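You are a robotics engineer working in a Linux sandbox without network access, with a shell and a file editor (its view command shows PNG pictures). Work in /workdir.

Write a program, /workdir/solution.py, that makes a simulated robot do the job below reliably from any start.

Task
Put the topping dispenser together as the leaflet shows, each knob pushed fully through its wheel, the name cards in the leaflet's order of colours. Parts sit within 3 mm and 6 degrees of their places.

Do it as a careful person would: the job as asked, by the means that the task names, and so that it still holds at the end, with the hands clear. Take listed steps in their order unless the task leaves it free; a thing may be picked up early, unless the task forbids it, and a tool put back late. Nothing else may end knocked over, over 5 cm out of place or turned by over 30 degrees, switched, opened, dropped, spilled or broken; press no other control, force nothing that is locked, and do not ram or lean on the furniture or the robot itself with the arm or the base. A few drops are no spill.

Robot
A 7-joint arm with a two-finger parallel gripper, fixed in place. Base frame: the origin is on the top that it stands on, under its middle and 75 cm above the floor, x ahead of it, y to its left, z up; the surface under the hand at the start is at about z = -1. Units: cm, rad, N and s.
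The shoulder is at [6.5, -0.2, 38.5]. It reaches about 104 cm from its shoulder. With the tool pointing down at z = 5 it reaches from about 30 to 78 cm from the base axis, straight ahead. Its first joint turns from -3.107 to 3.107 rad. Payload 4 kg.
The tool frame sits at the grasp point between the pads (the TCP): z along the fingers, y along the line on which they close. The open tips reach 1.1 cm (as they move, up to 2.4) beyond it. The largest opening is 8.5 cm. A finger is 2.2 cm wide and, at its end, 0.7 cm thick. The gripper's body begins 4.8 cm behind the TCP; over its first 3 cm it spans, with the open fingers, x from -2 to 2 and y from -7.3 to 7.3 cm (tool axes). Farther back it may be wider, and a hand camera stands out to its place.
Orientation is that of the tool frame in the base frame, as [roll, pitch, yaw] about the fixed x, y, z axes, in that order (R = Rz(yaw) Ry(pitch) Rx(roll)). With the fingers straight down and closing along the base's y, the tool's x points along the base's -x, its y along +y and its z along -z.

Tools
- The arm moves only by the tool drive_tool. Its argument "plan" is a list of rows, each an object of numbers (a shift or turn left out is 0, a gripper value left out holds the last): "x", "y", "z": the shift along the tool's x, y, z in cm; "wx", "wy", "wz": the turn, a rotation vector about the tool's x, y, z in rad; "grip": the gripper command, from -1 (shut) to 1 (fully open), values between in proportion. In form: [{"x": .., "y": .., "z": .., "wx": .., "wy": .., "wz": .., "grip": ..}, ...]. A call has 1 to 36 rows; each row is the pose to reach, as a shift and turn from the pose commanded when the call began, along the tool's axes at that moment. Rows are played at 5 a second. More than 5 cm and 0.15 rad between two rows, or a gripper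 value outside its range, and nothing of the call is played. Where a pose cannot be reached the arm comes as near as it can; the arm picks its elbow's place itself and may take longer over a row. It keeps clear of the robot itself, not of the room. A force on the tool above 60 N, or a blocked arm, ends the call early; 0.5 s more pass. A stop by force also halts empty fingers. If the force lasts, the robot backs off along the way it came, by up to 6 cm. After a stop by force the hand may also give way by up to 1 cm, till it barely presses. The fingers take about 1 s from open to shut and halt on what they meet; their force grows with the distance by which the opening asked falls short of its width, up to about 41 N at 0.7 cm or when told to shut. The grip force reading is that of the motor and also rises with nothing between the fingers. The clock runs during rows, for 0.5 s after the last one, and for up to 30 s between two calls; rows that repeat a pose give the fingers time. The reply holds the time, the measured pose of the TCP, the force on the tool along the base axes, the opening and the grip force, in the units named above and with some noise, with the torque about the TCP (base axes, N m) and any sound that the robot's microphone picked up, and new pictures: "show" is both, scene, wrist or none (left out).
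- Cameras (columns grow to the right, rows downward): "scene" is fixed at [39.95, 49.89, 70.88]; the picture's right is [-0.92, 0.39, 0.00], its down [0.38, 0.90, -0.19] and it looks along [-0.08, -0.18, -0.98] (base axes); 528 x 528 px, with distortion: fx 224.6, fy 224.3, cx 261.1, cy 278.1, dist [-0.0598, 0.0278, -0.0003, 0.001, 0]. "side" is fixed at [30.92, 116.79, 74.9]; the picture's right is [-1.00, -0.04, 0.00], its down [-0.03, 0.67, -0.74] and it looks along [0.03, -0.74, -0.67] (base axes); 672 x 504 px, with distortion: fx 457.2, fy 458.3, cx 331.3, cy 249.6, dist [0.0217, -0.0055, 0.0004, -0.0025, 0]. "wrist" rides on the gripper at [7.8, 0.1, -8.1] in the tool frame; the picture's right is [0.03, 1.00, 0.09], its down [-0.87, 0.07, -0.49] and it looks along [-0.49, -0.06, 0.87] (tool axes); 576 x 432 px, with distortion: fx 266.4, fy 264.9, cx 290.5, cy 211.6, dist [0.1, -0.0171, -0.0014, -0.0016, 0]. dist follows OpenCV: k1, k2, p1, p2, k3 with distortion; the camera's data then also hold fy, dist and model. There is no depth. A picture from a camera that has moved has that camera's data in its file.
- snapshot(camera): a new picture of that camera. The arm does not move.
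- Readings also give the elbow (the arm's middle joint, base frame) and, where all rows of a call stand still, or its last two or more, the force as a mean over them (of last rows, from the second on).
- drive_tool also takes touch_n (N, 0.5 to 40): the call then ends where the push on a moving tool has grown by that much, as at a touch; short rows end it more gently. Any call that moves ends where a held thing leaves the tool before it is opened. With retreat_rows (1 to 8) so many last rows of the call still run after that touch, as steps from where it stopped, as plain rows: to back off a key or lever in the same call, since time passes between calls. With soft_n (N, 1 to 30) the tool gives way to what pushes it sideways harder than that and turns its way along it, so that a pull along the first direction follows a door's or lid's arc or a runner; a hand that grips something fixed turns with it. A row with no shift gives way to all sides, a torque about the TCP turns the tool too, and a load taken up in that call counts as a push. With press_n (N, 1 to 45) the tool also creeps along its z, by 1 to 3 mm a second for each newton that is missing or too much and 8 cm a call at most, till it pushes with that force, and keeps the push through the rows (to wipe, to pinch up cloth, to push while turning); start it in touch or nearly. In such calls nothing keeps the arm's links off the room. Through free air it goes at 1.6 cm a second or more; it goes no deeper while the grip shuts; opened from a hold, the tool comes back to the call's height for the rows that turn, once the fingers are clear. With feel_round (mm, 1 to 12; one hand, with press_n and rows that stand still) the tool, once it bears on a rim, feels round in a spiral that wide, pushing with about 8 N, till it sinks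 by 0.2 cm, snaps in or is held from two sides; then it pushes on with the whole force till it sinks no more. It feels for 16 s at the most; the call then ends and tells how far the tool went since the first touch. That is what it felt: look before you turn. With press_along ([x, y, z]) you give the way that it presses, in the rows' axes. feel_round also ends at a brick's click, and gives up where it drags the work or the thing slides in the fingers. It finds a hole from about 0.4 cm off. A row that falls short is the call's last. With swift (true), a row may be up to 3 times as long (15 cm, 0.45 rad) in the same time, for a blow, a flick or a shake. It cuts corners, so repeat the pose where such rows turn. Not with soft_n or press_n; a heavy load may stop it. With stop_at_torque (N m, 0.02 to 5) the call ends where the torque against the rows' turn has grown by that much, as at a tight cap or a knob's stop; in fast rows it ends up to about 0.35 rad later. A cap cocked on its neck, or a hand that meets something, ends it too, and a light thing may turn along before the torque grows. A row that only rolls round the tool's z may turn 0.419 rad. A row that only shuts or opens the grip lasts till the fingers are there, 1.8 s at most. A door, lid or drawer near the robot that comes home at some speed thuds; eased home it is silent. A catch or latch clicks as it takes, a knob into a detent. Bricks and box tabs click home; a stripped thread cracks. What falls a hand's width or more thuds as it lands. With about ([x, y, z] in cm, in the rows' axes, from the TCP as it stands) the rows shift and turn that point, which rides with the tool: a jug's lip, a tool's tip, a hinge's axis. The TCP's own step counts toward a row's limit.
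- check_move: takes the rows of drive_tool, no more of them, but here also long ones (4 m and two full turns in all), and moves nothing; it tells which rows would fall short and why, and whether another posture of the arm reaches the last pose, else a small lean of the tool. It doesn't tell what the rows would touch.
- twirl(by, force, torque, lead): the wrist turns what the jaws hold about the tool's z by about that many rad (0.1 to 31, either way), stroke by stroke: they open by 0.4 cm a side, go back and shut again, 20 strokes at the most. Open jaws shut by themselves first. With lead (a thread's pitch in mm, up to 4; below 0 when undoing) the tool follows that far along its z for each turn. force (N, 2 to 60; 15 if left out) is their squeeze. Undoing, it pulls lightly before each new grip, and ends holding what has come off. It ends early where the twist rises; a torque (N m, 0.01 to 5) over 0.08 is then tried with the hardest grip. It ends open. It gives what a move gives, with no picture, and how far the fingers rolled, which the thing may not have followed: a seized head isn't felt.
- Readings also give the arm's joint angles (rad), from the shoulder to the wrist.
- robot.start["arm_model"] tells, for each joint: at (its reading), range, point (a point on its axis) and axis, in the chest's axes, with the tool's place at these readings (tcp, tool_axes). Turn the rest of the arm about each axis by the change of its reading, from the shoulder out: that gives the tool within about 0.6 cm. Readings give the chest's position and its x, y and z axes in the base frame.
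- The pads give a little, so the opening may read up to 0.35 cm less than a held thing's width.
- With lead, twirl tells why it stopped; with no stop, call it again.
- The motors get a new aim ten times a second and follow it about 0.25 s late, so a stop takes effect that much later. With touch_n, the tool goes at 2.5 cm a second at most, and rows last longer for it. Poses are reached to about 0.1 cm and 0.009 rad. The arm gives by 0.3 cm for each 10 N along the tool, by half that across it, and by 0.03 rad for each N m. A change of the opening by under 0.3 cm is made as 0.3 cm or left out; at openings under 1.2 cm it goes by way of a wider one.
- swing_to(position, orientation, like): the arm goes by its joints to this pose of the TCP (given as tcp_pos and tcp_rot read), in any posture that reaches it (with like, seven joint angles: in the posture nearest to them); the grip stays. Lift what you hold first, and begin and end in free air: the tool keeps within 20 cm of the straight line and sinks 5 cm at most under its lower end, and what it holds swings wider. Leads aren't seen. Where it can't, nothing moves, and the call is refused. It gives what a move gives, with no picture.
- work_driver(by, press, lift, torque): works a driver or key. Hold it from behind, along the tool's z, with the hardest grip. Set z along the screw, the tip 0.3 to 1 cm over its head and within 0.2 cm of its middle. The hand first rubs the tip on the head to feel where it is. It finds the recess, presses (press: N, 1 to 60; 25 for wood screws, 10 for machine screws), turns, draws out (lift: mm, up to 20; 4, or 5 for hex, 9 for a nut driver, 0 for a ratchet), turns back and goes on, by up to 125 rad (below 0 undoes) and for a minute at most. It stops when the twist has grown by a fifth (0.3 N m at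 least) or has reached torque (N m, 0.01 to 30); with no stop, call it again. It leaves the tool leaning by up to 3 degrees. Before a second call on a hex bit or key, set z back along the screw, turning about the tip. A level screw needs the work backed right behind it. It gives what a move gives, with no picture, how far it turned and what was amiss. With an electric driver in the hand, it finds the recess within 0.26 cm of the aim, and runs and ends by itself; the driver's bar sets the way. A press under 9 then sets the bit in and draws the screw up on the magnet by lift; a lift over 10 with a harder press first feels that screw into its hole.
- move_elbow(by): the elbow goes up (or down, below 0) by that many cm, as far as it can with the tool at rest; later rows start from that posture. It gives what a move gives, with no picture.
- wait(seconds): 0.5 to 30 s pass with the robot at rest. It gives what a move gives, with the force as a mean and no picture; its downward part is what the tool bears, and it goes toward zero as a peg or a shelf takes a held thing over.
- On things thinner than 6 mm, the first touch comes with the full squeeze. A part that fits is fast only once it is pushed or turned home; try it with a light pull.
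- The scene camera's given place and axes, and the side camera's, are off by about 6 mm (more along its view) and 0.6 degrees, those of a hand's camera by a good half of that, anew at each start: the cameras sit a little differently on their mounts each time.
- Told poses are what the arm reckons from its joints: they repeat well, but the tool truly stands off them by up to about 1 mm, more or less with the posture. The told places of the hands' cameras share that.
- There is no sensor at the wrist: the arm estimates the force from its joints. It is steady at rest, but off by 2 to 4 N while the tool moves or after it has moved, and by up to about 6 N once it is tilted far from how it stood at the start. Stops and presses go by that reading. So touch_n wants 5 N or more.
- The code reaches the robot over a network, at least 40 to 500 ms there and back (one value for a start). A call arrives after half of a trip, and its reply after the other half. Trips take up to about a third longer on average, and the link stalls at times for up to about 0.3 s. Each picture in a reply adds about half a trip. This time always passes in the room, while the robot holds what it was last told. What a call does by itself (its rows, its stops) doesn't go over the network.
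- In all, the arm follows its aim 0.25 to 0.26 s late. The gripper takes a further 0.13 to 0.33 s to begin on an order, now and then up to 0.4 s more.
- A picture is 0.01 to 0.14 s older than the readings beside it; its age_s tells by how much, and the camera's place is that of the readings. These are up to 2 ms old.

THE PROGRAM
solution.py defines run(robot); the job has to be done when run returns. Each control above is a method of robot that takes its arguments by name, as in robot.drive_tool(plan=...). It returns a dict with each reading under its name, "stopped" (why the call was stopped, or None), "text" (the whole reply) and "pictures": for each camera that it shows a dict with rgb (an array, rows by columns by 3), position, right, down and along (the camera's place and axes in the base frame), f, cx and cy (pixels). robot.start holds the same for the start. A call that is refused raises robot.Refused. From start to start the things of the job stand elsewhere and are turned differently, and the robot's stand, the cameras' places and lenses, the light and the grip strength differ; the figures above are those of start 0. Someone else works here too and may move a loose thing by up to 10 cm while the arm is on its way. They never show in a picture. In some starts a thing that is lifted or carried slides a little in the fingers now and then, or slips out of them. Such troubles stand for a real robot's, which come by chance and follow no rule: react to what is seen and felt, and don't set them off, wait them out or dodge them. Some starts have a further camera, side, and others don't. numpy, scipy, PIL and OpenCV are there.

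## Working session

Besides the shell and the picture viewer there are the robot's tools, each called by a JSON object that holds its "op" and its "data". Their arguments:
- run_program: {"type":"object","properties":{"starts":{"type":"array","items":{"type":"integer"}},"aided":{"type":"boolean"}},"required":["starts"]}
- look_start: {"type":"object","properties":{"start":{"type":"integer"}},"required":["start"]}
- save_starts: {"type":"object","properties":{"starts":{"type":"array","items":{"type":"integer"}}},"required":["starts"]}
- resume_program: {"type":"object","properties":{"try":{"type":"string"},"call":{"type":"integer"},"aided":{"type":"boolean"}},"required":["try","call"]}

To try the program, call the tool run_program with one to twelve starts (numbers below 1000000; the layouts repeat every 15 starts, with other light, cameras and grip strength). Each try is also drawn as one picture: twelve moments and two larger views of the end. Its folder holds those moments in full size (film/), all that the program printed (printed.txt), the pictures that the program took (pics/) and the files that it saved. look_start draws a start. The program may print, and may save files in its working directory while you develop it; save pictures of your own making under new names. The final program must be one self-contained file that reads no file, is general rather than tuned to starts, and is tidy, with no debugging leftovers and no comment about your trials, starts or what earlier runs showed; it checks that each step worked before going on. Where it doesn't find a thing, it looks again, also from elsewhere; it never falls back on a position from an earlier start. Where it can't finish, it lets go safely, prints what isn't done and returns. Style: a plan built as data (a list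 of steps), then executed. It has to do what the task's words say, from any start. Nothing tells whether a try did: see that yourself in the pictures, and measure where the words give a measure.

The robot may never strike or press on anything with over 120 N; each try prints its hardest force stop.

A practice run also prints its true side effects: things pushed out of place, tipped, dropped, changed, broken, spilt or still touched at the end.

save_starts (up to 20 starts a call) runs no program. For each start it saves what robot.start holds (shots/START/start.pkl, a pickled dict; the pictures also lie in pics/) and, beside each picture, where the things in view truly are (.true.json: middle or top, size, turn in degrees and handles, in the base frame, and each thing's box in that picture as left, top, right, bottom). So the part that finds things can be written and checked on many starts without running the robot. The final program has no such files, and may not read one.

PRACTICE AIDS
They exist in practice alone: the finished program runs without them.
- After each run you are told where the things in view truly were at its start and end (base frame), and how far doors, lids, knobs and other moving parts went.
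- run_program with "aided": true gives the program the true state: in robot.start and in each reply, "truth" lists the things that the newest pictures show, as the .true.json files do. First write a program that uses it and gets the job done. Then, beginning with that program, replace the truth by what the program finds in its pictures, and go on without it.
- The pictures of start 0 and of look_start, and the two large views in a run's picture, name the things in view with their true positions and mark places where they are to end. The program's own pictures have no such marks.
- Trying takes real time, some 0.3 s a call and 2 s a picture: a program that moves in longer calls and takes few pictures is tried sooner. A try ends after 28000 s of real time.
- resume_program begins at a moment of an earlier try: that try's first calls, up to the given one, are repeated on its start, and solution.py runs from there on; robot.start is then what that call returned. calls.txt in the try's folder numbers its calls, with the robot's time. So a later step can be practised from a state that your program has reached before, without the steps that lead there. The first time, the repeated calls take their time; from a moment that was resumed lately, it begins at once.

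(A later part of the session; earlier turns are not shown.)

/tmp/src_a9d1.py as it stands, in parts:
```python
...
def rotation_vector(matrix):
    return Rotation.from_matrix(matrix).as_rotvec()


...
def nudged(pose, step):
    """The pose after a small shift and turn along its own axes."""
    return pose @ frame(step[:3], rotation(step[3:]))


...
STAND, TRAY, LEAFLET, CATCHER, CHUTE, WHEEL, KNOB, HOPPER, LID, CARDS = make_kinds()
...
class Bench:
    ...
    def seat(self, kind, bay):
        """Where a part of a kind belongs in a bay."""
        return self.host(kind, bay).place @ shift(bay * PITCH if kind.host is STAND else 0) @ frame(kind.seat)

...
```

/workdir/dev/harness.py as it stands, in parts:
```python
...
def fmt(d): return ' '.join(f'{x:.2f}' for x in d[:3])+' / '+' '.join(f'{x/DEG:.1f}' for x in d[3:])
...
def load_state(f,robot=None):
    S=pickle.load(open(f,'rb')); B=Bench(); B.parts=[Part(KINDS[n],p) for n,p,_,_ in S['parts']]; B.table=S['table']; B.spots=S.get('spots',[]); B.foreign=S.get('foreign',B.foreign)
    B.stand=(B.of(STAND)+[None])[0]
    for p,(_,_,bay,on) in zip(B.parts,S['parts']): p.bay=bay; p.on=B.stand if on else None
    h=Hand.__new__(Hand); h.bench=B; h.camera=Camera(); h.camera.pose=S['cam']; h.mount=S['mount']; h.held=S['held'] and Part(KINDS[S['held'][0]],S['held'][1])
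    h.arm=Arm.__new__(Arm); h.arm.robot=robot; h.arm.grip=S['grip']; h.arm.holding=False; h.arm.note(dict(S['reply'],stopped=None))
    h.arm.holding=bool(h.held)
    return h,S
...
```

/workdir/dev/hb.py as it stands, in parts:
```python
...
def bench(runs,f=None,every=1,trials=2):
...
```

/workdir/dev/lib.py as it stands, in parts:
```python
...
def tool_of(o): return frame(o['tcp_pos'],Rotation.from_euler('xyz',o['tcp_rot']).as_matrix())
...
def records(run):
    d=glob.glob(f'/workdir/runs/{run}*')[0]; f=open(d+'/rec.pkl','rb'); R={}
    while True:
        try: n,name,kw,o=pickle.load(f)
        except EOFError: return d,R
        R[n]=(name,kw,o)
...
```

View /workdir/v/a.png

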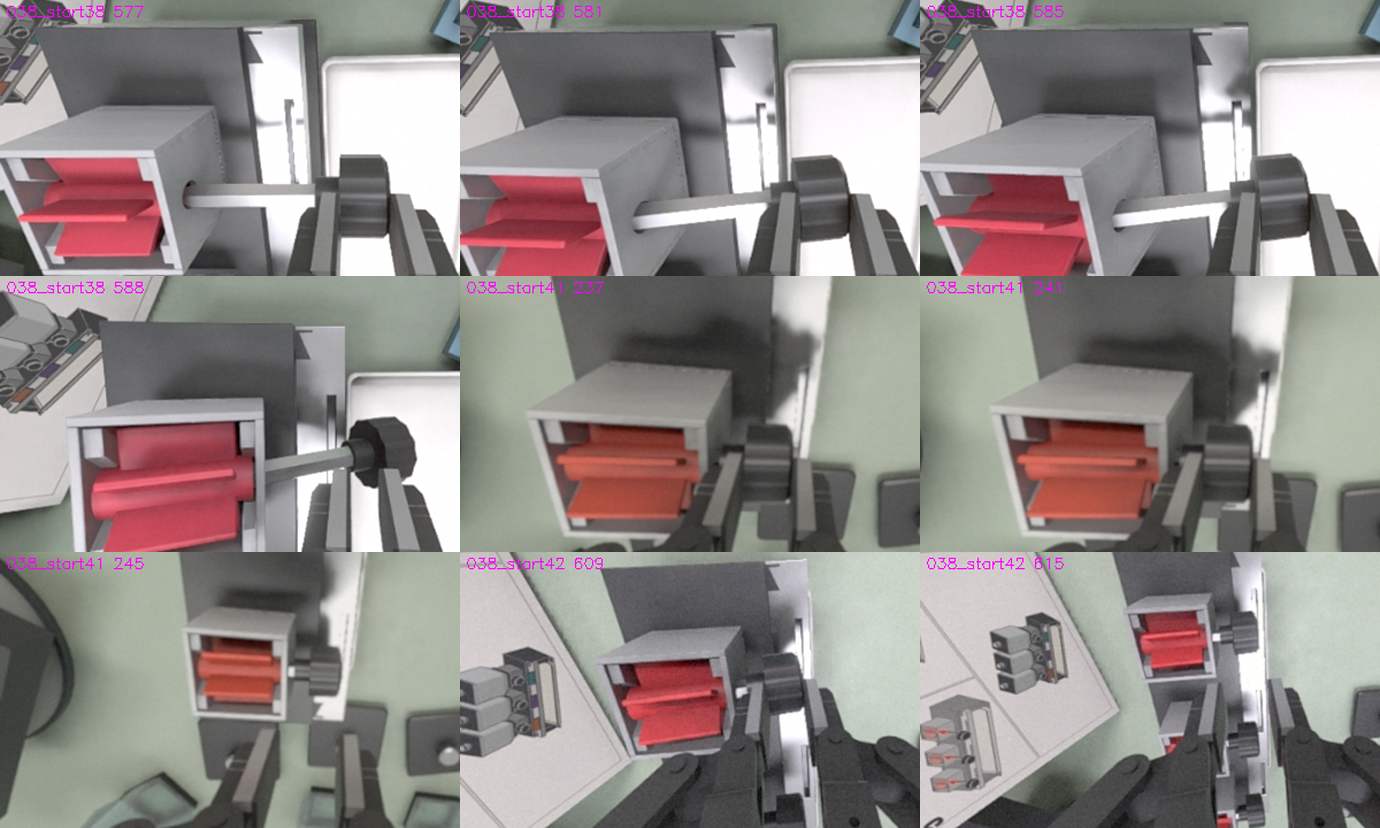

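```bash
cd /workdir; cat dev/harness.py; cat dev/ln.sh; cat dev/kx.py; cat dev/res.py
```

```text
from lib import *
import lib,traceback,time
R=None
def fmt(d): return ' '.join(f'{x:.2f}' for x in d[:3])+' / '+' '.join(f'{x/DEG:.1f}' for x in d[3:])
def name(t): return getattr(getattr(t,'kind',None),'name',type(t).__name__)
def save_state(h,tag,**extra):
    B=h.bench
    pickle.dump(dict(parts=[(p.kind.name,p.pose,p.bay,p.on is not None) for p in B.parts],table=B.table,spots=B.spots,foreign=B.foreign,cam=h.camera.pose,mount=h.mount,grip=h.arm.grip,
        reply={k:v for k,v in h.arm.reply.items() if k!='pictures'},held=h.held and (h.held.kind.name,h.held.pose),**extra),open(f'mine/{tag}.pkl','wb'))
def load_state(f,robot=None):
    S=pickle.load(open(f,'rb')); B=Bench(); B.parts=[Part(KINDS[n],p) for n,p,_,_ in S['parts']]; B.table=S['table']; B.spots=S.get('spots',[]); B.foreign=S.get('foreign',B.foreign)
    B.stand=(B.of(STAND)+[None])[0]
    for p,(_,_,bay,on) in zip(B.parts,S['parts']): p.bay=bay; p.on=B.stand if on else None
    h=Hand.__new__(Hand); h.bench=B; h.camera=Camera(); h.camera.pose=S['cam']; h.mount=S['mount']; h.held=S['held'] and Part(KINDS[S['held'][0]],S['held'][1])
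    h.arm=Arm.__new__(Arm); h.arm.robot=robot; h.arm.grip=S['grip']; h.arm.holding=False; h.arm.note(dict(S['reply'],stopped=None))
    h.arm.holding=bool(h.held)
    return h,S
def instrument(r):
    def wrap(cls,m,after):
        f=getattr(cls,m)
        def g(self,*a,**k):
            post=after(self,*a)
            try: out=f(self,*a,**k)
            except Trouble as t:
                if not getattr(t,'said',0):
                    r.say('TROUBLE in',m,str(t)); t.said=1
                if m=='advance': print(f'[{r.n}] {a[0]}: {t}')
                raise
            if callable(post): post(out)
            return out
        setattr(cls,m,g)
    def keep():
        if os.path.exists(f'mine/{r.n:03d}.png'): save_state(r.hand,f'{r.n:03d}')
    def held(s,v,*a):
        p=s.hand.held.pose
        return lambda o:(r.say('  held',o and round(o,2),fmt(difference(inverse(s.hand.held.pose),inverse(p)))),keep())
    def stand(s,v):
        a=s.bench.stand.pose
        return lambda o:(r.say('  stand',round(o,2),fmt(difference(a,s.bench.stand.pose))),keep())
    def host(s,v,step):
        h=s.bench.host(step.kind,step.bay); b=h.pose
        if h is not s.bench.stand: return lambda o:(r.say('  host',round(o,2),fmt(difference(b,h.pose))),keep())
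    def settle(s,part,views,*a):
        p=part.pose
        if part not in s.parts: return lambda o:setattr(part,'merit',o)
        return lambda o:(r.say('  settle',part.kind.name,round(o,2),fmt(difference(p,part.pose))),keep())
    wrap(Fitter,'see_held',held); wrap(Fitter,'see_host',host); wrap(Fitter,'see_stand',stand); wrap(Bench,'settle',settle)
    wrap(Fitter,'measure',lambda s,step,p,*a:lambda o:(r.say('  measure',step,round(o,2),fmt(s.bench.off_seat(p))),keep()))
    wrap(Fitter,'grip',lambda s,p,g:r.say(' take',p.kind.name,p.place[:3,3].round(1),'tilt',round(tilt(p.place@g.pose)/DEG),'w',g.width))
    def ins(s,step,twin,*a):
        tool=s.tool_for(step,twin); r.say(' insert tilt',round(tilt(tool)/DEG),tool[:3,3].round(2)); seat=s.bench.seat(step.kind,step.bay); n=r.n
        return lambda o:r.say(' inserted',step,'probes',(r.n-n+2)//4,((s.arm.pose[:3,3]-tool[:3,3])@seat[:3,:3]).round(2))
    wrap(Fitter,'insert',ins); wrap(Fitter,'lay_down',lambda s,p:r.say(' lay_down',p[:3,3].round(1)))
    def drive(s,step,twin):
        r.drive=(s,step,s.bench.seat(KNOB,step.bay),twin@inverse(s.hand.held.pose),[]); r.say(' drive tilt',round(tilt(s.arm.pose)/DEG))
        return lambda o:r.say(' driven',*r.drive[4])
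    def stroke(arm,way,*a):
        def post(o):
            s,step,seat,grasp,L=r.drive; d=[difference(seat,p@inverse(grasp))[1] for p in (arm.pose,arm.aim)]; f=np.array(arm.reply['force'])@seat[:3,:3]; t=f'{d[0]:.1f}:{-f[1]:.0f}'
            if len(L)%3==2:
                v=s.hand.look(); c=s.bench.fitted(CHUTE,step.bay); c0=c.pose
                refit([v],Belief(c,(0.1,0.1,0.03),(3,0.5,1.5),c.pose@shift(0,2.8,SPIGOT)),s.bench.parts,14); t+=f'(p{difference(c0,c.pose)[3]/DEG:.0f})'; c.pose=c0
            L.append(t); r.say(f'    drive_tool push {t} {d[1]-d[0]:.2f}')
        if len(way)==len(STROKES): return post
    wrap(Fitter,'drive_home',drive); wrap(Arm,'follow',stroke)
    wrap(Fitter,'see_wheel',lambda s,*a:lambda o:s.hand.held and r.say(f'  wheel {o[0]:.2f} {o[1]/DEG:.0f}'))
    wrap(Bench,'search',lambda s,k,*a:lambda o:r.say(' search',k.name,[(p.middle.round(0).tolist(),np.round(getattr(p,'merit',0),2).tolist()) for p in o],f'cpu {time.process_time():.0f}'))
    for c,m in ((Hand,'go'),(Hand,'look_at'),(Fitter,'advance'),(Fitter,'put_aside')): wrap(c,m,lambda *a:None)
    wrap(Survey,'look_again',lambda s,p:(r.say(' look_again',p.round(1)),save_state(s.hand,f'again{r.n}',n=r.n,colours=r.colours)))
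    wrap(Survey,'read_colours',lambda s:lambda o:(setattr(r,'colours',o),r.say(o)))
    def step(s,st):
        k=r.k=make_plan(r.colours).index(st,r.__dict__.get('k',0)); r.say('STEP',k,st,time.strftime('%H:%M:%S')); save_state(s.hand,f'step{k}',colours=r.colours,n=r.n)
    wrap(Job,'carry_out',step); wrap(Job,'finish',lambda s:(r.say('FINISH'),save_state(s.hand,'step99',colours=r.colours,n=r.n)))
    wrap(Hand,'look',lambda s:lambda o:(setattr(r,'hand',s),keep()))
def job_from(h):
    j=Job.__new__(Job); j.bench,j.hand,j.survey,j.fitter=h.bench,h,Survey(h),Fitter(h); return j
def scene_at(run,n):
    """the view of call n, with the state after its fits"""
    d,R=records(run); h,S=load_state(f'{d}/mine/{n:03d}.pkl'); p=picture(d,R,n)
    v=View(p,h.camera,[Body(finger_shape(round(h.arm.opening,1)),told_pose(p)@inverse(h.mount))]); v.n=n
    if h.held: h.held.on=v.riders[0]
    return h,v
def show(run,ns,cols=3,sc=0.9,out='a.png',zoom=1,raw=False):
    ims=[]
    for n in ns:
        r=run
        if isinstance(n,tuple): r,n=n
        h,v=scene_at(r,n); P=h.bench.parts+[h.held]*bool(h.held)
        im=overlay(v,[] if raw else [p for p in P if p.kind not in (ROBOT,LEAFLET)],P,sc=zoom,crop=False)
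        if zoom>1:
            c=np.int32(v.project(apply(v.riders[0].pose,(0,0,4)))*zoom); x,y=np.clip(c-(288,216),0,np.array(im.shape[1::-1])-(576,432)); im=np.ascontiguousarray(im[y:y+432,x:x+576])
        cv2.putText(im,f'{r} {n}',(5,20),0,0.6,(255,0,255),2); ims.append(im)
    mont(ims,cols,sc,out)
def crops(run,ns,box,sc=2,cols=3,out='a.png',gamma=0.8):
    d,R=records(run); ims=[]
    for n in ns:
        im=np.ascontiguousarray(picture(d,R,n)['rgb'][box[1]:box[3],box[0]:box[2]]); im=cv2.resize(im,None,fx=sc,fy=sc,interpolation=cv2.INTER_CUBIC); im=(255*(im/255.)**gamma).astype(np.uint8); cv2.putText(im,f'{n}',(5,20),0,0.6,(255,0,255),2); ims.append(im)
    mont(ims,cols,1,out)
def wire(v,pieces,pose=np.eye(4),im=None,col=(255,0,255),gamma=0.6):
    if im is None: im=np.ascontiguousarray((255*(v.rgb/255.)**gamma).astype(np.uint8))
    for pc in pieces:
        for a,b in pc.edges():
            q=v.project(apply(pose,np.linspace(a,b,40))); ok=v.shows(q,-50)
            for i in range(39):
                if ok[i] and ok[i+1]: cv2.line(im,tuple(np.int32(q[i]+.5)),tuple(np.int32(q[i+1]+.5)),col,1)
    return im
#!/bin/bash
# ln.sh run from to  (call numbers)
awk -v a="$2" -v b="$3" '{n=substr($1,2)+0} n>=a && n<=b' /workdir/runs/$1/log.txt | if [ -z "$ALL" ]; then grep -v "swing_to.*[0-9] *$" | awk '!/drive_tool/ || /touch_n|press_n|soft_n|stopped|left/'; else cat; fi | sed "s/{'position.*} //; s/the force on the tool changed by as much.*/TOUCH/; s/drive_tool//; s/{'touch_n': \([0-9]*\)}/t\1/; s/-0\.00/0/g; s/0\.00/0/g; s/-0\.0 /0 /g; s/ 0\.0 / 0 /g; s/ [0-9]*s\]//; s/  */ /g" | cut -c1-${W:-150}
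"""knob experiments"""
from harness import *
class X_:
    def __init__(s,robot,run,n,bay):
        s.r=Proxy(robot,n); s.h,S=load_state(f'/workdir/runs/{run}/mine/{n:03d}.pkl',s.r); s.F=Fitter(s.h); s.B=s.h.bench; s.arm=s.h.arm; s.bay=bay; s.step=Step(KNOB,bay)
        s.seat=s.B.seat(KNOB,bay); s.twin=nearest_twin(KNOB,s.seat,s.arm.pose@s.h.held.pose); s.grasp=s.twin@inverse(s.h.held.pose)
        s.chute=s.B.fitted(CHUTE,bay); s.wheel=s.B.fitted(WHEEL,bay); s.c0=s.chute.pose; s.s0=s.B.stand.pose; s.k0=s.h.held.pose
    def tool(s,depth,angle=0,down=0,aside=0): return s.seat@shift(aside,depth,-down)@turn(Y,angle)@s.grasp
    def reached(s): return difference(s.seat,s.arm.pose@inverse(s.grasp))
    def see(s,tag=''):
        f=np.array(s.arm.reply['force'])@s.seat[:3,:3]; m=np.array(s.arm.reply['moment'])@s.seat[:3,:3]
        v=s.h.look(); B=s.B; k=s.h.held
        s.chute.pose=nudged(s.c0,difference(s.c0,s.chute.pose)*0.7)
        if k: k.pose=nudged(s.k0,difference(s.k0,k.pose)*0.6); a=refit([v],Belief(k,(0.1,0.03,0.1),(2,0.1,1),k.pose@shift(y=KNOB_HEAD)),B.parts,10)
        refit([v],Belief(B.stand,(0.2,0.2,0.01),(0.5,0.05,0.7)),B.parts)
        b=refit([v],Belief(s.chute,(0.1,0.1,0.05),(3,1,1.5),s.chute.pose@shift(0,2.8,SPIGOT)),B.parts,12)
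        c=refit([v],Belief(s.wheel,(0.05,0.1,0.1),(2,5,1)),B.parts,12)
        dc=difference(s.c0,s.chute.pose); ds=difference(s.s0,B.stand.pose); dw=B.off_seat(s.wheel)
        out=f'{tag} at {s.reached()[1]:.2f} F {f.round(0)} | st {ds[1]:.2f} | ch z{dc[2]:.2f} p{dc[3]/DEG:.1f} | wheel z{dw[2]:.2f} p{dw[3]/DEG:.1f} s{dw[4]/DEG:.0f}'
        if k:
            dk=s.dk=difference(s.k0@shift(y=KNOB_HEAD)@inverse(s.twin),k.pose@shift(y=KNOB_HEAD)@inverse(s.twin)); out+=f' | knob x{dk[0]:.2f} z{dk[2]:.2f} p{dk[3]/DEG:.1f} yaw{dk[5]/DEG:.1f}'
        print(out.replace('0.','.').replace('  ',' ').replace('wheel','wh').replace('knob','kn').replace('yaw','y')); save_state(s.h,f'{s.r.n:03d}')
import sys,pickle
run,k=sys.argv[1],int(sys.argv[2]); end=int(sys.argv[3]) if len(sys.argv)>3 else 99; tag=sys.argv[4] if len(sys.argv)>4 else f'step{k}'
n=pickle.load(open(f'/workdir/runs/{run}/mine/{tag}.pkl','rb'))['n']; print('call',n)
open('/workdir/solution.py','w').write(f'''import sys
sys.path.insert(0,'/workdir/dev')
from harness import *
def run(robot):
  r=Proxy(robot,{n}); h,S=load_state('/workdir/runs/{run}/mine/{tag}.pkl',r); r.hand=h; instrument(r); j=job_from(h); r.colours=S['colours']
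  try:
    if {'again' in tag}: j.recover(make_plan(r.colours)[{k}])
    for step in make_plan(r.colours)[{k}:{end}]:
        why=j.carry_out(step)
        if why: print('NOT DONE',step,why)
    j.finish()
  except Exception as e:
    r.say(traceback.format_exc()); print(repr(e))
''')
```

```bash
cd /workdir; for r in runs/038_*; do echo $r; grep -h "driven" $r/log.txt | cut -c1-900; done
```

```text
runs/038_start38
[505 1040s]  driven -5.2:3 -4.8:3 -4.6:4(p-1) -4.3:6 -4.1:3 -3.8:4(p-1) -3.6:5 -3.4:6 -3.2:6(p-2) -3.0:5 -2.8:5 -2.7:6(p-1) -2.4:5 -2.3:6 -2.1:5(p-1) -1.9:5 -1.7:6 -1.5:4(p-1) -1.3:5 -1.1:5 -0.9:3(p-1) -0.7:4 -0.5:3 -0.3:5(p-1) -0.1:4 -0.0:7
[558 1193s]  driven -5.1:3 -4.7:3 -4.5:4(p-1) -4.2:4 -3.8:4 -3.5:6(p-2) -3.3:4 -3.0:4 -2.7:3(p-2) -2.5:6 -2.2:6 -1.9:6(p-1) -1.6:4 -1.3:6 -1.1:2(p-1) -0.8:4 -0.5:5 -0.2:4(p-1) -0.0:7 -0.0:8
[708 1672s]  driven -3.7:-1 -3.4:-0 -3.2:6(p-4) -3.1:8 -2.9:6 -2.8:6(p-2) -2.6:5 -2.4:7 -2.2:7(p-1) -2.0:5 -1.9:7 -1.7:6(p-2) -1.5:5 -1.4:7 -1.2:5(p-1) -1.0:6 -0.9:5 -0.8:6(p-1) -0.7:9 -0.6:7 -0.6:7(p-1) -0.5:7 -0.4:6 -0.3:8(p-1) -0.2:7 -0.1:7 -0.1:7(p-2)
[717 1694s] TROUBLE in advance it can't be driven further
runs/038_start40
[242 641s]  driven -5.1:5 -4.9:5 -4.6:5(p-0) -4.4:5 -4.1:6 -3.8:6(p-2) -3.6:6 -3.4:6 -3.2:6(p-1) -3.0:6 -2.8:5 -2.5:6(p-1) -2.3:7 -2.0:7 -1.8:5(p-1) -1.6:6 -1.4:6 -1.2:7(p-1) -0.9:6 -0.7:6 -0.6:6(p-1) -0.4:6 -0.2:6 -0.1:7(p-1)
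[301 831s]  driven -5.1:4 -4.9:6 -4.6:5(p-0) -4.3:6 -4.0:5 -3.7:7(p-1) -3.5:7 -3.3:6 -3.0:5(p-1) -2.8:6 -2.6:6 -2.4:6(p-1) -2.2:7 -2.0:8 -1.8:6(p-2) -1.6:6 -1.3:8 -1.1:6(p-2) -0.8:5 -0.6:6 -0.4:5(p-2) -0.2:5 -0.0:7 0.1:7(p-2)
[361 1023s]  driven -5.1:3 -4.9:5 -4.5:4(p-1) -4.2:5 -3.9:5 -3.6:6(p-3) -3.4:7 -3.2:6 -3.0:5(p-2) -2.7:5 -2.5:7 -2.3:6(p-2) -2.1:6 -1.9:7 -1.7:7(p-2) -1.5:6 -1.3:6 -1.1:6(p-2) -0.9:6 -0.6:6 -0.4:7(p-2) -0.2:6 -0.1:5 0.0:7(p-2)
runs/038_start41
[242 679s]  driven -5.2:5 -4.8:5 -4.6:6(p-0) -4.3:6 -4.0:7 -3.8:5(p-1) -3.6:6 -3.4:7 -3.1:8(p-1) -2.9:7 -2.7:8 -2.4:5(p-1) -2.2:6 -2.0:5 -1.8:8(p-1) -1.6:7 -1.4:6 -1.2:8(p-1) -1.0:6 -0.8:8 -0.6:7(p-0) -0.4:6 -0.2:6 -0.1:8(p-1)
[253 712s] TROUBLE in advance it can't be driven further
[538 1503s]  driven -5.1:5 -4.7:7 -4.4:8(p-1) -4.1:7 -3.8:9 -3.6:7(p-2) -3.3:9 -3.1:7 -2.8:8(p-2) -2.6:9 -2.3:8 -2.1:8(p-2) -1.9:10 -1.7:9 -1.5:7(p-1) -1.2:7 -1.0:8 -0.8:9(p-1) -0.6:8 -0.3:6 -0.1:8(p-1) 0.0:10 0.1:11
runs/038_start42
[489 938s]  driven -5.1:2 -4.8:5 -4.5:4(p-0) -4.2:7 -3.8:7 -3.5:6(p-2) -3.2:5 -2.8:8 -2.5:8(p-2) -2.2:8 -1.8:6 -1.5:5(p-3) -1.2:6 -0.9:7 -0.6:7(p-3) -0.3:8 0.0:7 0.2:10(p-3) 0.3:10
[541 1100s]  driven -5.0:3 -4.7:4 -4.5:5(p-0) -4.1:7 -3.8:8 -3.6:7(p-1) -3.3:8 -3.0:6 -2.7:6(p-1) -2.4:6 -2.1:7 -1.9:6(p-1) -1.6:7 -1.3:6 -1.0:7(p-1) -0.8:7 -0.5:6 -0.2:6(p-1) -0.1:8 0.0:8
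[612 1351s]  driven -5.0:3 -4.8:5 -4.6:6(p-1) -4.3:6 -4.0:5 -3.8:4(p-2) -3.6:5 -3.4:5 -3.2:5(p-1) -3.0:5 -2.8:6 -2.6:5(p-2) -2.4:6 -2.2:5 -2.1:6(p-1) -1.9:5 -1.8:6 -1.6:5(p-1) -1.4:5 -1.3:6 -1.1:6(p-1) -0.9:6 -0.8:7 -0.6:6(p-1) -0.5:5 -0.3:6 -0.3:8(p-2) -0.3:8 -0.3:8 -0.2:5(p-2) -0.2:10 -0.2:10 -0.2:11(p-3) -0.2:5 -0.1:10
[625 1379s] TROUBLE in advance it can't be driven further
```

```bash
cd /workdir; for r in runs/038_*; do echo $r; grep -h "measure knob" $r/log.txt | cut -c1-100; done; ALL=1 W=170 dev/ln.sh 038_start41 234 246;  ALL=1 W=170 dev/ln.sh 038_start38 700 711
```

```text
runs/038_start38
[510 1048s]   measure knob (left) 0.65 -0.07 -0.13 -0.10 / 0.5 -0.2 0.4
[563 1200s]   measure knob (middle) 0.66 0.03 -0.17 0.00 / 0.2 -4.1 0.1
[591 1278s]   measure knob (right) 0.67 0.02 -4.22 -1.17 / 28.0 -3.4 0.7
[593 1283s]   measure knob (right) 0.65 0.03 -4.22 -1.19 / 27.9 -3.1 1.0
[595 1288s]   measure knob (right) 0.68 0.03 -4.24 -1.19 / 28.2 -3.7 0.7
[607 1316s]   measure knob (right) 0.67 0.04 -4.22 -1.26 / 26.8 -4.6 -0.3
[613 1333s]   measure knob (right) 0.69 0.06 -4.22 -1.22 / 27.2 -4.9 -0.1
[615 1337s]   measure knob (right) 0.68 0.05 -4.24 -1.23 / 27.5 -5.6 -0.4
[636 1423s]   measure knob (right) 0.48 -0.15 -3.91 -1.01 / 20.7 1.1 -1.7
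[639 1430s]   measure knob (right) 0.57 -0.17 -3.89 -0.94 / 20.6 4.9 -0.8
[641 1440s]   measure knob (right) 0.61 -0.22 -3.92 -0.98 / 21.1 8.9 0.3
[653 1468s]   measure knob (right) 0.64 -0.28 -4.05 -0.81 / 24.8 12.7 1.8
[659 1485s]   measure knob (right) 0.65 -0.19 -3.98 -0.85 / 22.7 13.8 0.4
[661 1489s]   measure knob (right) 0.65 -0.23 -4.00 -0.88 / 23.1 16.7 1.2
[713 1684s]   measure knob (right) 0.66 0.11 -0.37 -0.06 / -0.4 -16.3 -2.1
[715 1690s]   measure knob (right) 0.72 0.06 -0.37 -0.10 / 0.5 -17.3 -0.5
[717 1694s]   measure knob (right) 0.69 0.05 -0.40 -0.15 / -0.5 -19.5 -0.4
runs/038_start40
[247 649s]   measure knob (left) 0.7 -0.04 -0.14 -0.04 / 0.8 -0.4 -1.2
[306 839s]   measure knob (middle) 0.7 0.03 -0.18 0.00 / 0.2 -13.0 0.1
[366 1037s]   measure knob (right) 0.7 -0.07 -0.11 -0.05 / 2.6 11.9 -0.3
runs/038_start41
[247 687s]   measure knob (left) 0.65 0.06 -0.26 -0.12 / 0.5 1.5 -1.0
[251 696s]   measure knob (left) 0.63 0.01 -0.23 -0.12 / 1.0 2.9 -0.2
[253 712s]   measure knob (left) 0.65 0.01 -0.25 -0.14 / 0.6 2.3 0.0
[372 997s]   measure knob (left) 0.16 0.37 -3.91 0.04 / -0.7 0.5 -0.5
[375 1004s]   measure knob (left) 0.19 0.40 -3.07 -0.32 / 8.8 -0.2 -0.2
[377 1022s]   measure knob (left) 0.16 0.40 -2.75 -0.30 / 10.6 -0.3 -1.7
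[543 1513s]   measure knob (middle) 0.53 -0.01 -0.12 -0.08 / 0.5 4.3 -0.5
runs/038_start42
[495 952s]   measure knob (left) 0.65 0.04 -0.08 -0.00 / 0.4 -3.4 0.1
[546 1113s]   measure knob (middle) 0.72 -0.08 -0.04 -0.08 / 1.5 -9.8 1.1
[617 1365s]   measure knob (right) 0.75 0.06 -0.44 -0.08 / 1.9 2.7 0.3
[623 1375s]   measure knob (right) 0.73 0.01 -0.40 -0.06 / 4.3 3.1 0.8
[625 1379s]   measure knob (right) 0.76 0.02 -0.42 -0.08 / 4.3 3.4 0.9
[234 25 [ 21.33 -29.95 14.34] F [4.4, -4.3, 1.4] w 1.93 23.0 
[234 push -0.4:6 0.39
[235 25 [ 21.24 -29.79 14.35] F [5.4, -4.2, 1.4] w 1.93 23.1 
[235 push -0.2:6 0.41
[236 25 [ 21.2 -29.71 14.42] F [5.5, -6.2, 3.9] w 1.93 22.3 
[237 push -0.1:8(p-1) 0.52
[238 4 [ 21.18 -29.75 14.41] F [4.6, -2.6, 0.5] w 1.93 22.7 
[239 stand 0.58 0.03 -0.03 0 / 0 0.0 -0.4
[239 host 0.73 -0.14 0.09 0 / -0.1 -0.1 0.8
[239 wheel 0.52 3
[240 2 [ 21.02 -29.86 14.42] F [2.7, -3.8, 1.2] w 1.93 22.3 
[241 stand 0.64 -0.04 0.05 0 / 0 0 0.2
[241 host 0.74 0.02 0.01 0 / 0 -0.1 -0.1
[241 wheel 0.53 -1
[242 1 [ 21.19 -29.76 14.4 ] F [4.1, -3.3, 1.1] w 1.93 21.9 
[242 driven -5.2:5 -4.8:5 -4.6:6(p-0) -4.3:6 -4.0:7 -3.8:5(p-1) -3.6:6 -3.4:7 -3.1:8(p-1) -2.9:7 -2.7:8 -2.4:5(p-1) -2.2:6 -2.0:5 -1.8:8(p-1) -1.6:7 -1.4:6 -1.2:8(p-1) -1
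[243 2 [ 21.21 -29.72 14.46] F [2.8, -3.0, 2.3] w 2.32 0 
[244 5 [ 21.16 -29.46 21.41] F [1.1, -2.2, 0.1] w 2.32 0.1 
[246 swing_to 0 [ 9.82 -28.82 19.49] F [3.8, -2.6, 1.5] w 2.32 0 
[700 25 [24.54 37.27 15.17] F [6.1, 3.6, 3.6] w 1.91 22.1 
[700 push -0.2:7 0.53
[701 25 [24.43 37.24 15.21] F [5.1, 4.8, 1.8] w 1.91 22.7 
[701 push -0.1:7 0.51
[702 25 [24.38 37.2 15.21] F [5.8, 4.1, 2.6] w 1.88 22.2 
[703 push -0.1:7(p-2) 0.56
[704 4 [24.42 37.21 15.16] F [2.0, 3.3, 0.5] w 1.88 21.8 
[705 stand 0.74 -0.02 0.04 0 / 0 0 0.3
[705 host 0.74 -0.12 0.18 0 / 0 0 0.0
[705 wheel 0.68 20
[706 7 [24.91 36.19 15.03] F [-0.6, 5.8, 2.5] w 1.88 22.4 
[707 stand 0.75 0.03 0.01 0 / 0 0 0.0
[707 host 0.77 -0.06 -0.04 0 / 0 0 -0.2
[707 wheel 0.48 -1
[708 1 [24.82 36.39 15.1 ] F [-1.4, 2.8, 0.7] w 1.91 23.0 
[708 driven -3.7:-1 -3.4:-0 -3.2:6(p-4) -3.1:8 -2.9:6 -2.8:6(p-2) -2.6:5 -2.4:7 -2.2:7(p-1) -2.0:5 -1.9:7 -1.7:6(p-2) -1.5:5 -1.4:7 -1.2:5(p-1) -1.0:6 -0.9:5 -0.8:6(p-1) 
[709 2 [24.91 36.31 15.1 ] F [-0.5, 3.8, 1.3] w 2.28 0.1 
[710 5 [25.45 34.31 21.7 ] F [-1.6, 0.5, -0.2] w 2.31 0 
```

```bash
cd /workdir; nproc; ALL=1 W=110 dev/ln.sh 038_start38 565 587 | grep -v " 25 \[";  ALL=1 W=110 dev/ln.sh 038_start38 615 634 | grep -v "stand\|host"
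```

```text
2
[565 swing_to 0 [41.91 56.76 12.26] F [-0.6, 0.1, -1.0] w 3.14 0.1 
[566 settle knob 0.8 0.01 -0.04 0 / 0.8 0 -1.3
[567 3 t9 [41.94 56.65 5.2 ] F [-0.2, 1.7, 1.4] w 3.14 0 
[568 2 [42.03 56.66 5.28] F [-0.4, 2.1, 1.6] w 1.91 20.3 
[569 5 [42.05 56.66 7.76] F [0.0, -0.6, -1.6] w 1.91 19.9 
[570 held 0.68 0.03 0 0 / -0.2 0.1 0.3
[571 2 [42.05 56.65 12.99] F [-1.5, 0.0, -1.3] w 1.91 20.2 
[572 swing_to 0 [32.42 40.46 15.14] F [0.7, 2.9, 0.3] w 1.88 20.7 
[573 held 0.71 0.07 0.01 0.27 / 0 -0.7 -0.0
[573 stand 0.89 -0.07 -0.02 0 / 0 0 0.0
[573 host 0.81 0.02 -0.12 0 / 0.1 0 -0.1
[574 3 t9 [30.27 39.37 15.42] F [-1.1, 0.7, -0.5] w 1.88 20.6 
[575 held 0.75 0.02 0.01 0 / 0.1 -0.3 -0.1
[575 stand 0.82 -0.01 0.02 0 / 0 0 0.0
[575 host 0.85 -0.01 0 0 / 0 0 0.2
[576 8 [29.41 39.02 15.44] F [0.2, -0.3, 0.3] w 1.88 20.3 
[577 held 0.77 0.02 0 0 / 0 -0.4 -0.0
[577 stand 0.76 -0.02 -0.04 0 / 0 0 0.0
[577 host 0.8 0.01 -0.01 0 / 0 0.1 -0.0
[577 drive tilt 1
[578 push -5.0:3 0.12
[579 push -4.7:2 0.12
[581 push -4.3:3(p-8) 0.06
[582 push -4.0:4 0.12
[583 push -3.7:5 0.21
[585 push -3.4:6(p-6) 0.29
[586 push -3.4:8 0.50
[587 TROUBLE in follow it slipped out of the fingers
[615 measure knob (right) 0.68 0.05 -4.24 -1.23 / 27.5 -5.6 -0.4
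[615 take knob [25.3 37.4 10.7] tilt 28 w 1.95
[616 2 [23.77 42.07 23.27] F [-2.2, 3.0, 0.6] w 3.14 0.1 
[617 swing_to 0 [32.7 39.68 18.07] F [-2.5, 2.8, 3.3] w 3.14 0.1 
[618 settle knob 0.81 0.03 -0.15 0.11 / -1.0 0.5 1.1
[619 3 t9 [29.57 39.15 12.04] F [-1.7, -0.2, 2.0] w 3.14 0 
[620 2 [29.58 39.17 12.07] F [-1.5, -0.6, 1.2] w 1.91 20.2 
[621 18 [28.63 38.86 15.15] F [-2.7, 1.0, -1.3] w 1.91 20.2 
[621 drive tilt 1
[622 26 [28.11 38.58 15.13] F [-0.9, 0.3, -1.0] w 1.91 20.7 
[622 push -4.2:-1 0.03
[623 25 [27.77 38.53 15.14] F [2.6, -0.7, -0.2] w 1.91 20.8 
[623 push -3.8:2 0.05
[624 25 [27.63 38.39 15.22] F [4.7, 2.3, 1.6] w 1.91 20.6 
[625 push -3.6:5(p-4) 0.21
[626 25 [27.46 38.32 15.23] F [7.1, 2.7, 2.0] w 1.91 20.3 
[626 push -3.5:8 0.38
[627 25 [27.34 38.3 15.19] F [8.9, 1.9, 5.6] w 1.91 20.7 
[627 push -3.4:9 0.49
[628 25 [27.25 38.24 15.13] F [8.2, 1.8, 3.3] w 1.91 20.9 
[629 push -3.3:8(p-4) 0.49
[630 25 [27.2 38.28 15.11] F [8.2, 1.5, 3.8] w 1.95 20.8 
[630 push -3.3:8 0.58
[631 25 [27.22 38.36 15.07] F [8.6, 3.8, 3.9] w 1.85 18.4 
[631 push -3.3:9 0.65
[632 25 [26.38 38.82 14.66] F [0.5, 1.4, 0.6] w 0.69 0.1 stopped in row 4: the held thing left the tool; the c
[632 TROUBLE in follow it slipped out of the fingers
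[634 3 [26.39 38.78 24.02] F [-0.4, 2.5, 0.3] w 0.96 0.1 
```

```bash
cd /workdir/dev; cat lib.py | head -120; cat mk.py
```

```text
import os
for _k in ("OMP_NUM_THREADS","OPENBLAS_NUM_THREADS"): os.environ[_k]="1"
import glob,pickle,json,sys,os
from PIL import Image
_src=''.join(open(f).read() for f in sorted(glob.glob('/workdir/src/*.py')))
import hashlib
_f=f'/tmp/src_{hashlib.md5(_src.encode()).hexdigest()[:4]}.py'; open(_f,'w').write(_src)
exec(compile(_src,_f,'exec'))
np.set_printoptions(precision=3,suppress=True,linewidth=170)
def tool_of(o): return frame(o['tcp_pos'],Rotation.from_euler('xyz',o['tcp_rot']).as_matrix())
def pkv(run,n,cam):
    f=glob.glob(f'/workdir/runs/{run}*/m_{n:02d}_*.pkl')[0]
    o=pickle.load(open(f,'rb'))
    v=View(list(o['pictures'].values())[0],cam,[Body(Shape(fingers(o['gripper_width']),0.25),tool_of(o))]); v.o=o; v.name=f.split('/')[-1]
    return v
def overlay(view,bodies,others=(),sc=2,crop=True,gamma=0.8):
    im=cv2.resize(view.rgb,None,fx=sc,fy=sc,interpolation=cv2.INTER_CUBIC); im=(255*(im/255.)**gamma).astype(np.uint8)
    allp=[]
    for b in bodies:
        o=Outline(view,b,others,most=2000)
        if not len(o.points): continue
        o.search(2.5); r=o.residuals()[0]; px=o.locate()[1]; allp.append(px)
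        for p,s,m in zip(px,o.strength,r):
            col=(255,0,0) if s==0 else (0,255,0) if abs(m)<0.7 else (255,255,0)
            q=(p+0.5)*sc-0.5
            cv2.circle(im,(int(round(q[0])),int(round(q[1]))),1,col,-1)
    if crop and allp:
        a=np.vstack(allp); lo=np.maximum(a.min(0)-25,0)*sc; hi=(a.max(0)+25)*sc
        im=im[int(lo[1]):int(hi[1]),int(lo[0]):int(hi[0])]
    return np.ascontiguousarray(im)
def mont(ims,cols,sc,out):
    ims=[cv2.resize(i,None,fx=sc,fy=sc,interpolation=cv2.INTER_CUBIC if sc>1 else cv2.INTER_AREA) if sc!=1 else i for i in ims]
    rows=[ims[i:i+cols] for i in range(0,len(ims),cols)]
    W=np.zeros((sum(max(i.shape[0] for i in r) for r in rows),max(sum(i.shape[1] for i in r) for r in rows),3),np.uint8); y=0
    for r in rows:
        x=0
        for i in r: W[y:y+i.shape[0],x:x+i.shape[1]]=i; x+=i.shape[1]
        y+=max(i.shape[0] for i in r)
    Image.fromarray(W).save('/workdir/v/'+out)
def plane(v,pose,ax,at,ur,vr,s=40,grid=1.0,gamma=0.7):
    """view rectified on the plane axis ax = at of pose; first other axis to the right, second upward"""
    a=np.arange(ur[0],ur[1],1/s);b=np.arange(vr[1],vr[0],-1/s)
    A,B=np.meshgrid(a,b); P=np.insert(np.stack([A,B],-1),ax,at,axis=-1)
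    uv=v.project(apply(pose,P)).astype(np.float32)
    im=cv2.remap(v.rgb,uv[...,0],uv[...,1],cv2.INTER_CUBIC); im=(255*(im/255.)**gamma).astype(np.uint8)
    xs=np.arange(np.ceil(ur[0]/grid)*grid,ur[1],grid); ys=np.arange(np.ceil(vr[0]/grid)*grid,vr[1],grid)
    for x in xs:
        for y in ys:
            cv2.drawMarker(im,(int(round((x-ur[0])*s)),int(round((vr[1]-y)*s))),(255,0,255) if abs(x)<1e-6 or abs(y)<1e-6 else (255,255,0),cv2.MARKER_CROSS,5,1)
        cv2.putText(im,f'{x:g}',(int((x-ur[0])*s)-4,12),0,0.4,(255,0,0),1)
    for y in ys: cv2.putText(im,f'{y:g}',(1,int((vr[1]-y)*s)+4),0,0.4,(255,0,0),1)
    return im
def edge_report(sight,others=(),reach=4,minn=6):
    """per straight edge: the 2-dof offset that the views ask for"""
    G={}
    for v,b in sight:
        o=Outline(v,b,others,most=5000)
        if not len(o.points): continue
        o.search(reach); r,J,_=o.residuals()
        for p,t,s,m,j in zip(o.points,o.tangents,o.strength,r,J):
            if s<0.3: continue
            t=t*np.sign(t[np.abs(t).argmax()]); base=p-t*(p@t)
            G.setdefault((tuple(t.round(2)+0.),tuple(base.round(2)+0.)),[]).append((m,*j[:3]))
    for k,L in sorted(G.items()):
        if len(L)<minn: continue
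        L=np.array(L); w=np.ones(len(L))
        for _ in range(6):
            N=L[:,1:].T@(L[:,1:]*w[:,None])+np.eye(3)*4; d=np.linalg.solve(N,L[:,1:].T@(L[:,0]*w)); w=1/(1+((L[:,0]-L[:,1:]@d)/0.5)**2)
        print(np.array(k[0]),np.array(k[1]),'n',len(L),'->',(np.array(k[1])+d).round(2),'sd',np.sqrt(np.diag(np.linalg.inv(N))).round(2))
def rest(x,y,z,yaw): return shift(x,y,z)@turn(Z,yaw*DEG)
def truth(s):
    T={}
    for f in glob.glob(f'/workdir/shots/{s%15}/pics/*.true.json'):
        for t in json.load(open(f))['things']: T[(t['name'],tuple(t['centre']))]=t
    return list(T.values())
def true_stand(s):
    t=[t for t in truth(s) if 'stand' in t['name']][0]
    return rest(t['centre'][0],t['centre'][1],t['foot_top_z'][0],t['yaw'])@shift(0,1.3,0)

KINDS={k.name:k for k in [STAND,TRAY,LEAFLET,CATCHER,CHUTE,WHEEL,KNOB,HOPPER,LID,ROBOT,*CARDS.values()]}
class Proxy:
    """records the calls"""
    def __init__(s,robot,n=0): s.r=robot; s.start=robot.start; s.Refused=robot.Refused; s.n=n; s.log=open('log.txt','w',buffering=1); s.rec=open('rec.pkl','wb'); s.dump('start',{},robot.start); s.t=0
    def dump(s,name,kw,o):
        if 'wrist' in o.get('pictures',{}): os.makedirs('mine',exist_ok=True); cv2.imwrite(f'mine/{s.n:03d}.png',np.asarray(o['pictures']['wrist']['rgb'],np.uint8)[...,::-1],[cv2.IMWRITE_PNG_COMPRESSION,1])
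        o=dict(o); o['pictures']={c:{k:v for k,v in p.items() if k!='rgb'} for c,p in o.get('pictures',{}).items()}
        pickle.dump((s.n,name,kw,o),s.rec); s.rec.flush()
    def say(s,*a): print(f'[{s.n} {s.t:.0f}s]',*a,file=s.log)
    def __getattr__(s,name):
        def call(**kw):
            o=getattr(s.r,name)(**kw); s.n+=1; s.dump(name,kw,o); s.t=o.get('time',s.t)
            if name!='snapshot':
                s.say('   ',name,len(kw.get('plan',[])),{k:v for k,v in kw.items() if k!='plan'} or '',np.round(o['tcp_pos'],2),'F',o['force'],'w',o['gripper_width'],o['grip_force'],o['stopped'] or '')
            return o
        return call
def records(run):
    d=glob.glob(f'/workdir/runs/{run}*')[0]; f=open(d+'/rec.pkl','rb'); R={}
    while True:
        try: n,name,kw,o=pickle.load(f)
        except EOFError: return d,R
        R[n]=(name,kw,o)
def picture(d,R,n):
    p=dict(R[n][2]['pictures']['wrist']); p['rgb']=np.array(Image.open(f'{d}/mine/{n:03d}.png').convert('RGB')); return p
def all_views(run,cam,mount=None):
    d,R=records(run); V={}; w=8.5
    if mount is None: mount=inverse(tool_of(R[0][2]))@told_pose(R[0][2]['pictures']['wrist'])
    for n,(name,kw,o) in R.items():
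        w=o.get('gripper_width',w)
        if name=='snapshot':
            p=picture(d,R,n); V[n]=View(p,cam,[Body(finger_shape(round(w,1)),told_pose(p)@inverse(mount))]); V[n].n=n
    return V
def calibrated(run):
    s=int(run.split('start')[1]); cam=Camera(); B=Bench(); V=all_views(run,cam); vs=list(V.values())[:22]
    B.stand=Part(STAND,true_stand(s)); B.parts.append(B.stand)
    bel=[Belief(B.stand,1.5,(0.02,0.02,3)),Belief(cam,(0.3,0.3,0.6),0.4)]
    for r in ((16,12,8,5),(8,4,2.5,2)): a=fit([(v,B.stand) for v in vs],bel,B.parts,r)
    B.level(); return s,cam,B,V
def true_parts(s,kind,table):
    z={'wheel':2.05,'knob':2.25,'card':0.4}.get(kind.name.split()[-1],0)
    return [Part(kind,rest(*t['centre'][:2],table+z,t['yaw'])) for t in truth(s) if t['name'].endswith(kind.name.split()[-1])]
"""mk.py [final] : self-contained solution, instrumented unless final"""
import sys,glob,re
src=''.join(open(f).read() for f in sorted(glob.glob('/workdir/src/*.py')))
def cut(f,name):
    s=open('/workdir/dev/'+f).read(); m=re.search(r'^(def|class) '+name+r'\b.*?(?=^\S)',s+'\nX',re.S|re.M) ; a=m.start(); b=re.search(r'^\S',s[a+1:].split('\n',1)[1]+'\nX',re.M).start()
    return s[a:s.index('\n',a)+1+b]
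if 'final' not in sys.argv:
    src+='\nimport os,pickle,time,traceback\nnp.set_printoptions(precision=3,suppress=True,linewidth=170)\n'+cut('lib.py','Proxy')+''.join(cut('harness.py',n) for n in ('fmt','save_state','instrument'))+'''
_run=run
def run(robot):
  r=Proxy(robot); r.colours=None; instrument(r)
  try: _run(r)
  except Exception as e:
    r.say(traceback.format_exc()); print(repr(e))
'''
open('/workdir/solution.py','w').write(src)
```

```bash
cd /workdir/dev; python - <<E
from harness import *
d,R=records('038_start41')
a=[n for n in R if n<236 and R[n][0]=='swing_to'][-1]
aim=tool_of(R[a][2]); h,S=load_state(d+'/mine/239.pkl'); seat=h.bench.seat(KNOB,-1)
for n in range(a+1,245):
    name,kw,o=R[n]
    if name!='drive_tool': continue
    r=kw['plan'][-1]; aim=nudged(aim,np.array([r.get(k,0) for k in ('x','y','z','wx','wy','wz')]))
    p=tool_of(o); e=np.r_[(aim[:3,3]-p[:3,3])@seat[:3,:3],rotation_vector(aim[:3,:3]@p[:3,:3].T)@seat[:3,:3]]
    if n<a+9 or n>230 or n%4==0: print(n,len(kw['plan']),fmt(e),(np.array(o['force'])@seat[:3,:3]).round(1),(np.array(o['moment'])@seat[:3,:3]).round(2))
print(R[236][2]['text'])
E
```

```text
202 3 -0.06 -0.01 -0.01 / -0.2 0.1 0.1 [ 2.3 -1.2  0.7] [ 0.1   0.13 -0.09]
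204 8 -0.05 0.01 0.03 / 0.1 0.4 -0.1 [ 2.1 -1.6  0.5] [ 0.07  0.3  -0.04]
206 25 -0.08 0.25 -0.25 / 0.1 0.1 0.1 [ 2.1 -4.8  5.2] [ 0.36  0.14 -0.16]
207 25 -0.10 0.27 -0.21 / 0.1 0.0 -0.1 [ 2.  -5.3  3.3] [ 0.13  0.35 -0.1 ]
208 25 -0.08 0.34 -0.18 / 0.2 0.2 0.0 [ 0.6 -5.6  2.6] [0.17 0.33 0.04]
212 25 -0.06 0.33 -0.15 / 0.5 0.1 0.2 [-1.4 -5.5  1.6] [-0.17  0.03  0.03]
216 25 -0.09 0.33 -0.16 / 0.5 0.2 0.0 [ 0.6 -8.   0.9] [0.26 0.09 0.02]
220 25 -0.12 0.34 -0.15 / 0.5 0.0 -0.1 [ 1.6 -4.8  1.2] [-0.31  0.3  -0.06]
224 25 -0.20 0.37 -0.14 / 0.7 0.1 0.0 [ 1.8 -7.6  3.6] [ 0.07  0.13 -0.09]
228 25 -0.18 0.39 -0.15 / 0.6 0.4 0.3 [ 1.  -7.9  1.9] [ 0.16  0.07 -0.06]
231 25 -0.15 0.37 -0.10 / 0.8 0.4 0.2 [ 2.7 -8.1  2. ] [ 0.18  0.29 -0.14]
232 25 -0.18 0.37 -0.12 / 0.7 0.1 0.0 [ 3.5 -6.5  0.6] [-0.03  0.41 -0.01]
234 25 -0.15 0.36 -0.15 / 0.9 0.3 -0.1 [ 1.9 -5.8  1.4] [-0.34  0.26  0.08]
235 25 -0.14 0.39 -0.16 / 0.7 0.0 0.2 [ 2.9 -6.2  1.4] [-0.32  0.54  0.14]
236 25 -0.14 0.49 -0.24 / 0.9 0.2 0.2 [ 2.  -8.   3.9] [-0.16  0.33 -0.06]
238 4 -0.11 0.10 -0.04 / 0.4 0.2 0.2 [ 2.9 -4.4  0.5] [-0.08  0.21 -0.  ]
240 2 -0.10 0.12 -0.06 / 0.2 0.2 0.2 [ 0.6 -4.6  1.2] [-0.02  0.17  0.01]
242 1 -0.11 0.11 -0.03 / 0.3 0.1 0.2 [ 2.1 -4.8  1.1] [-0.01  0.12 -0.08]
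243 2 -0.15 0.09 -0.09 / -0.1 0.1 0.0 [ 1.1 -4.   2.3] [0.   0.13 0.03]
244 5 -0.11 0.01 -0.05 / -0.1 0.2 0.2 [-0.  -2.5  0.1] [ 0.21  0.16 -0.06]
time: 672.7
tcp_pos: [21.2, -29.71, 14.42]
tcp_rot: [3.101, 0.012, 0.466]
force: [5.5, -6.2, 3.9]
moment: [-0.29, 0.22, -0.06]
gripper_width: 1.93
grip_force: 22.3
joint angles: [-1.201, 0.538, -0.147, 2.253, 0.278, 0.328, 1.281]
elbow: [13.3, -20.21, 74.71]
joints allow a turn about the tool's z of: [5.934, -2.793]
chest position: [-0.0, 0.01, 38.48]
chest axes: [[1.0, 0.0, 0.0], [0.0, 1.0, 0.0], [0.0, 0.0, 1.0]]
```

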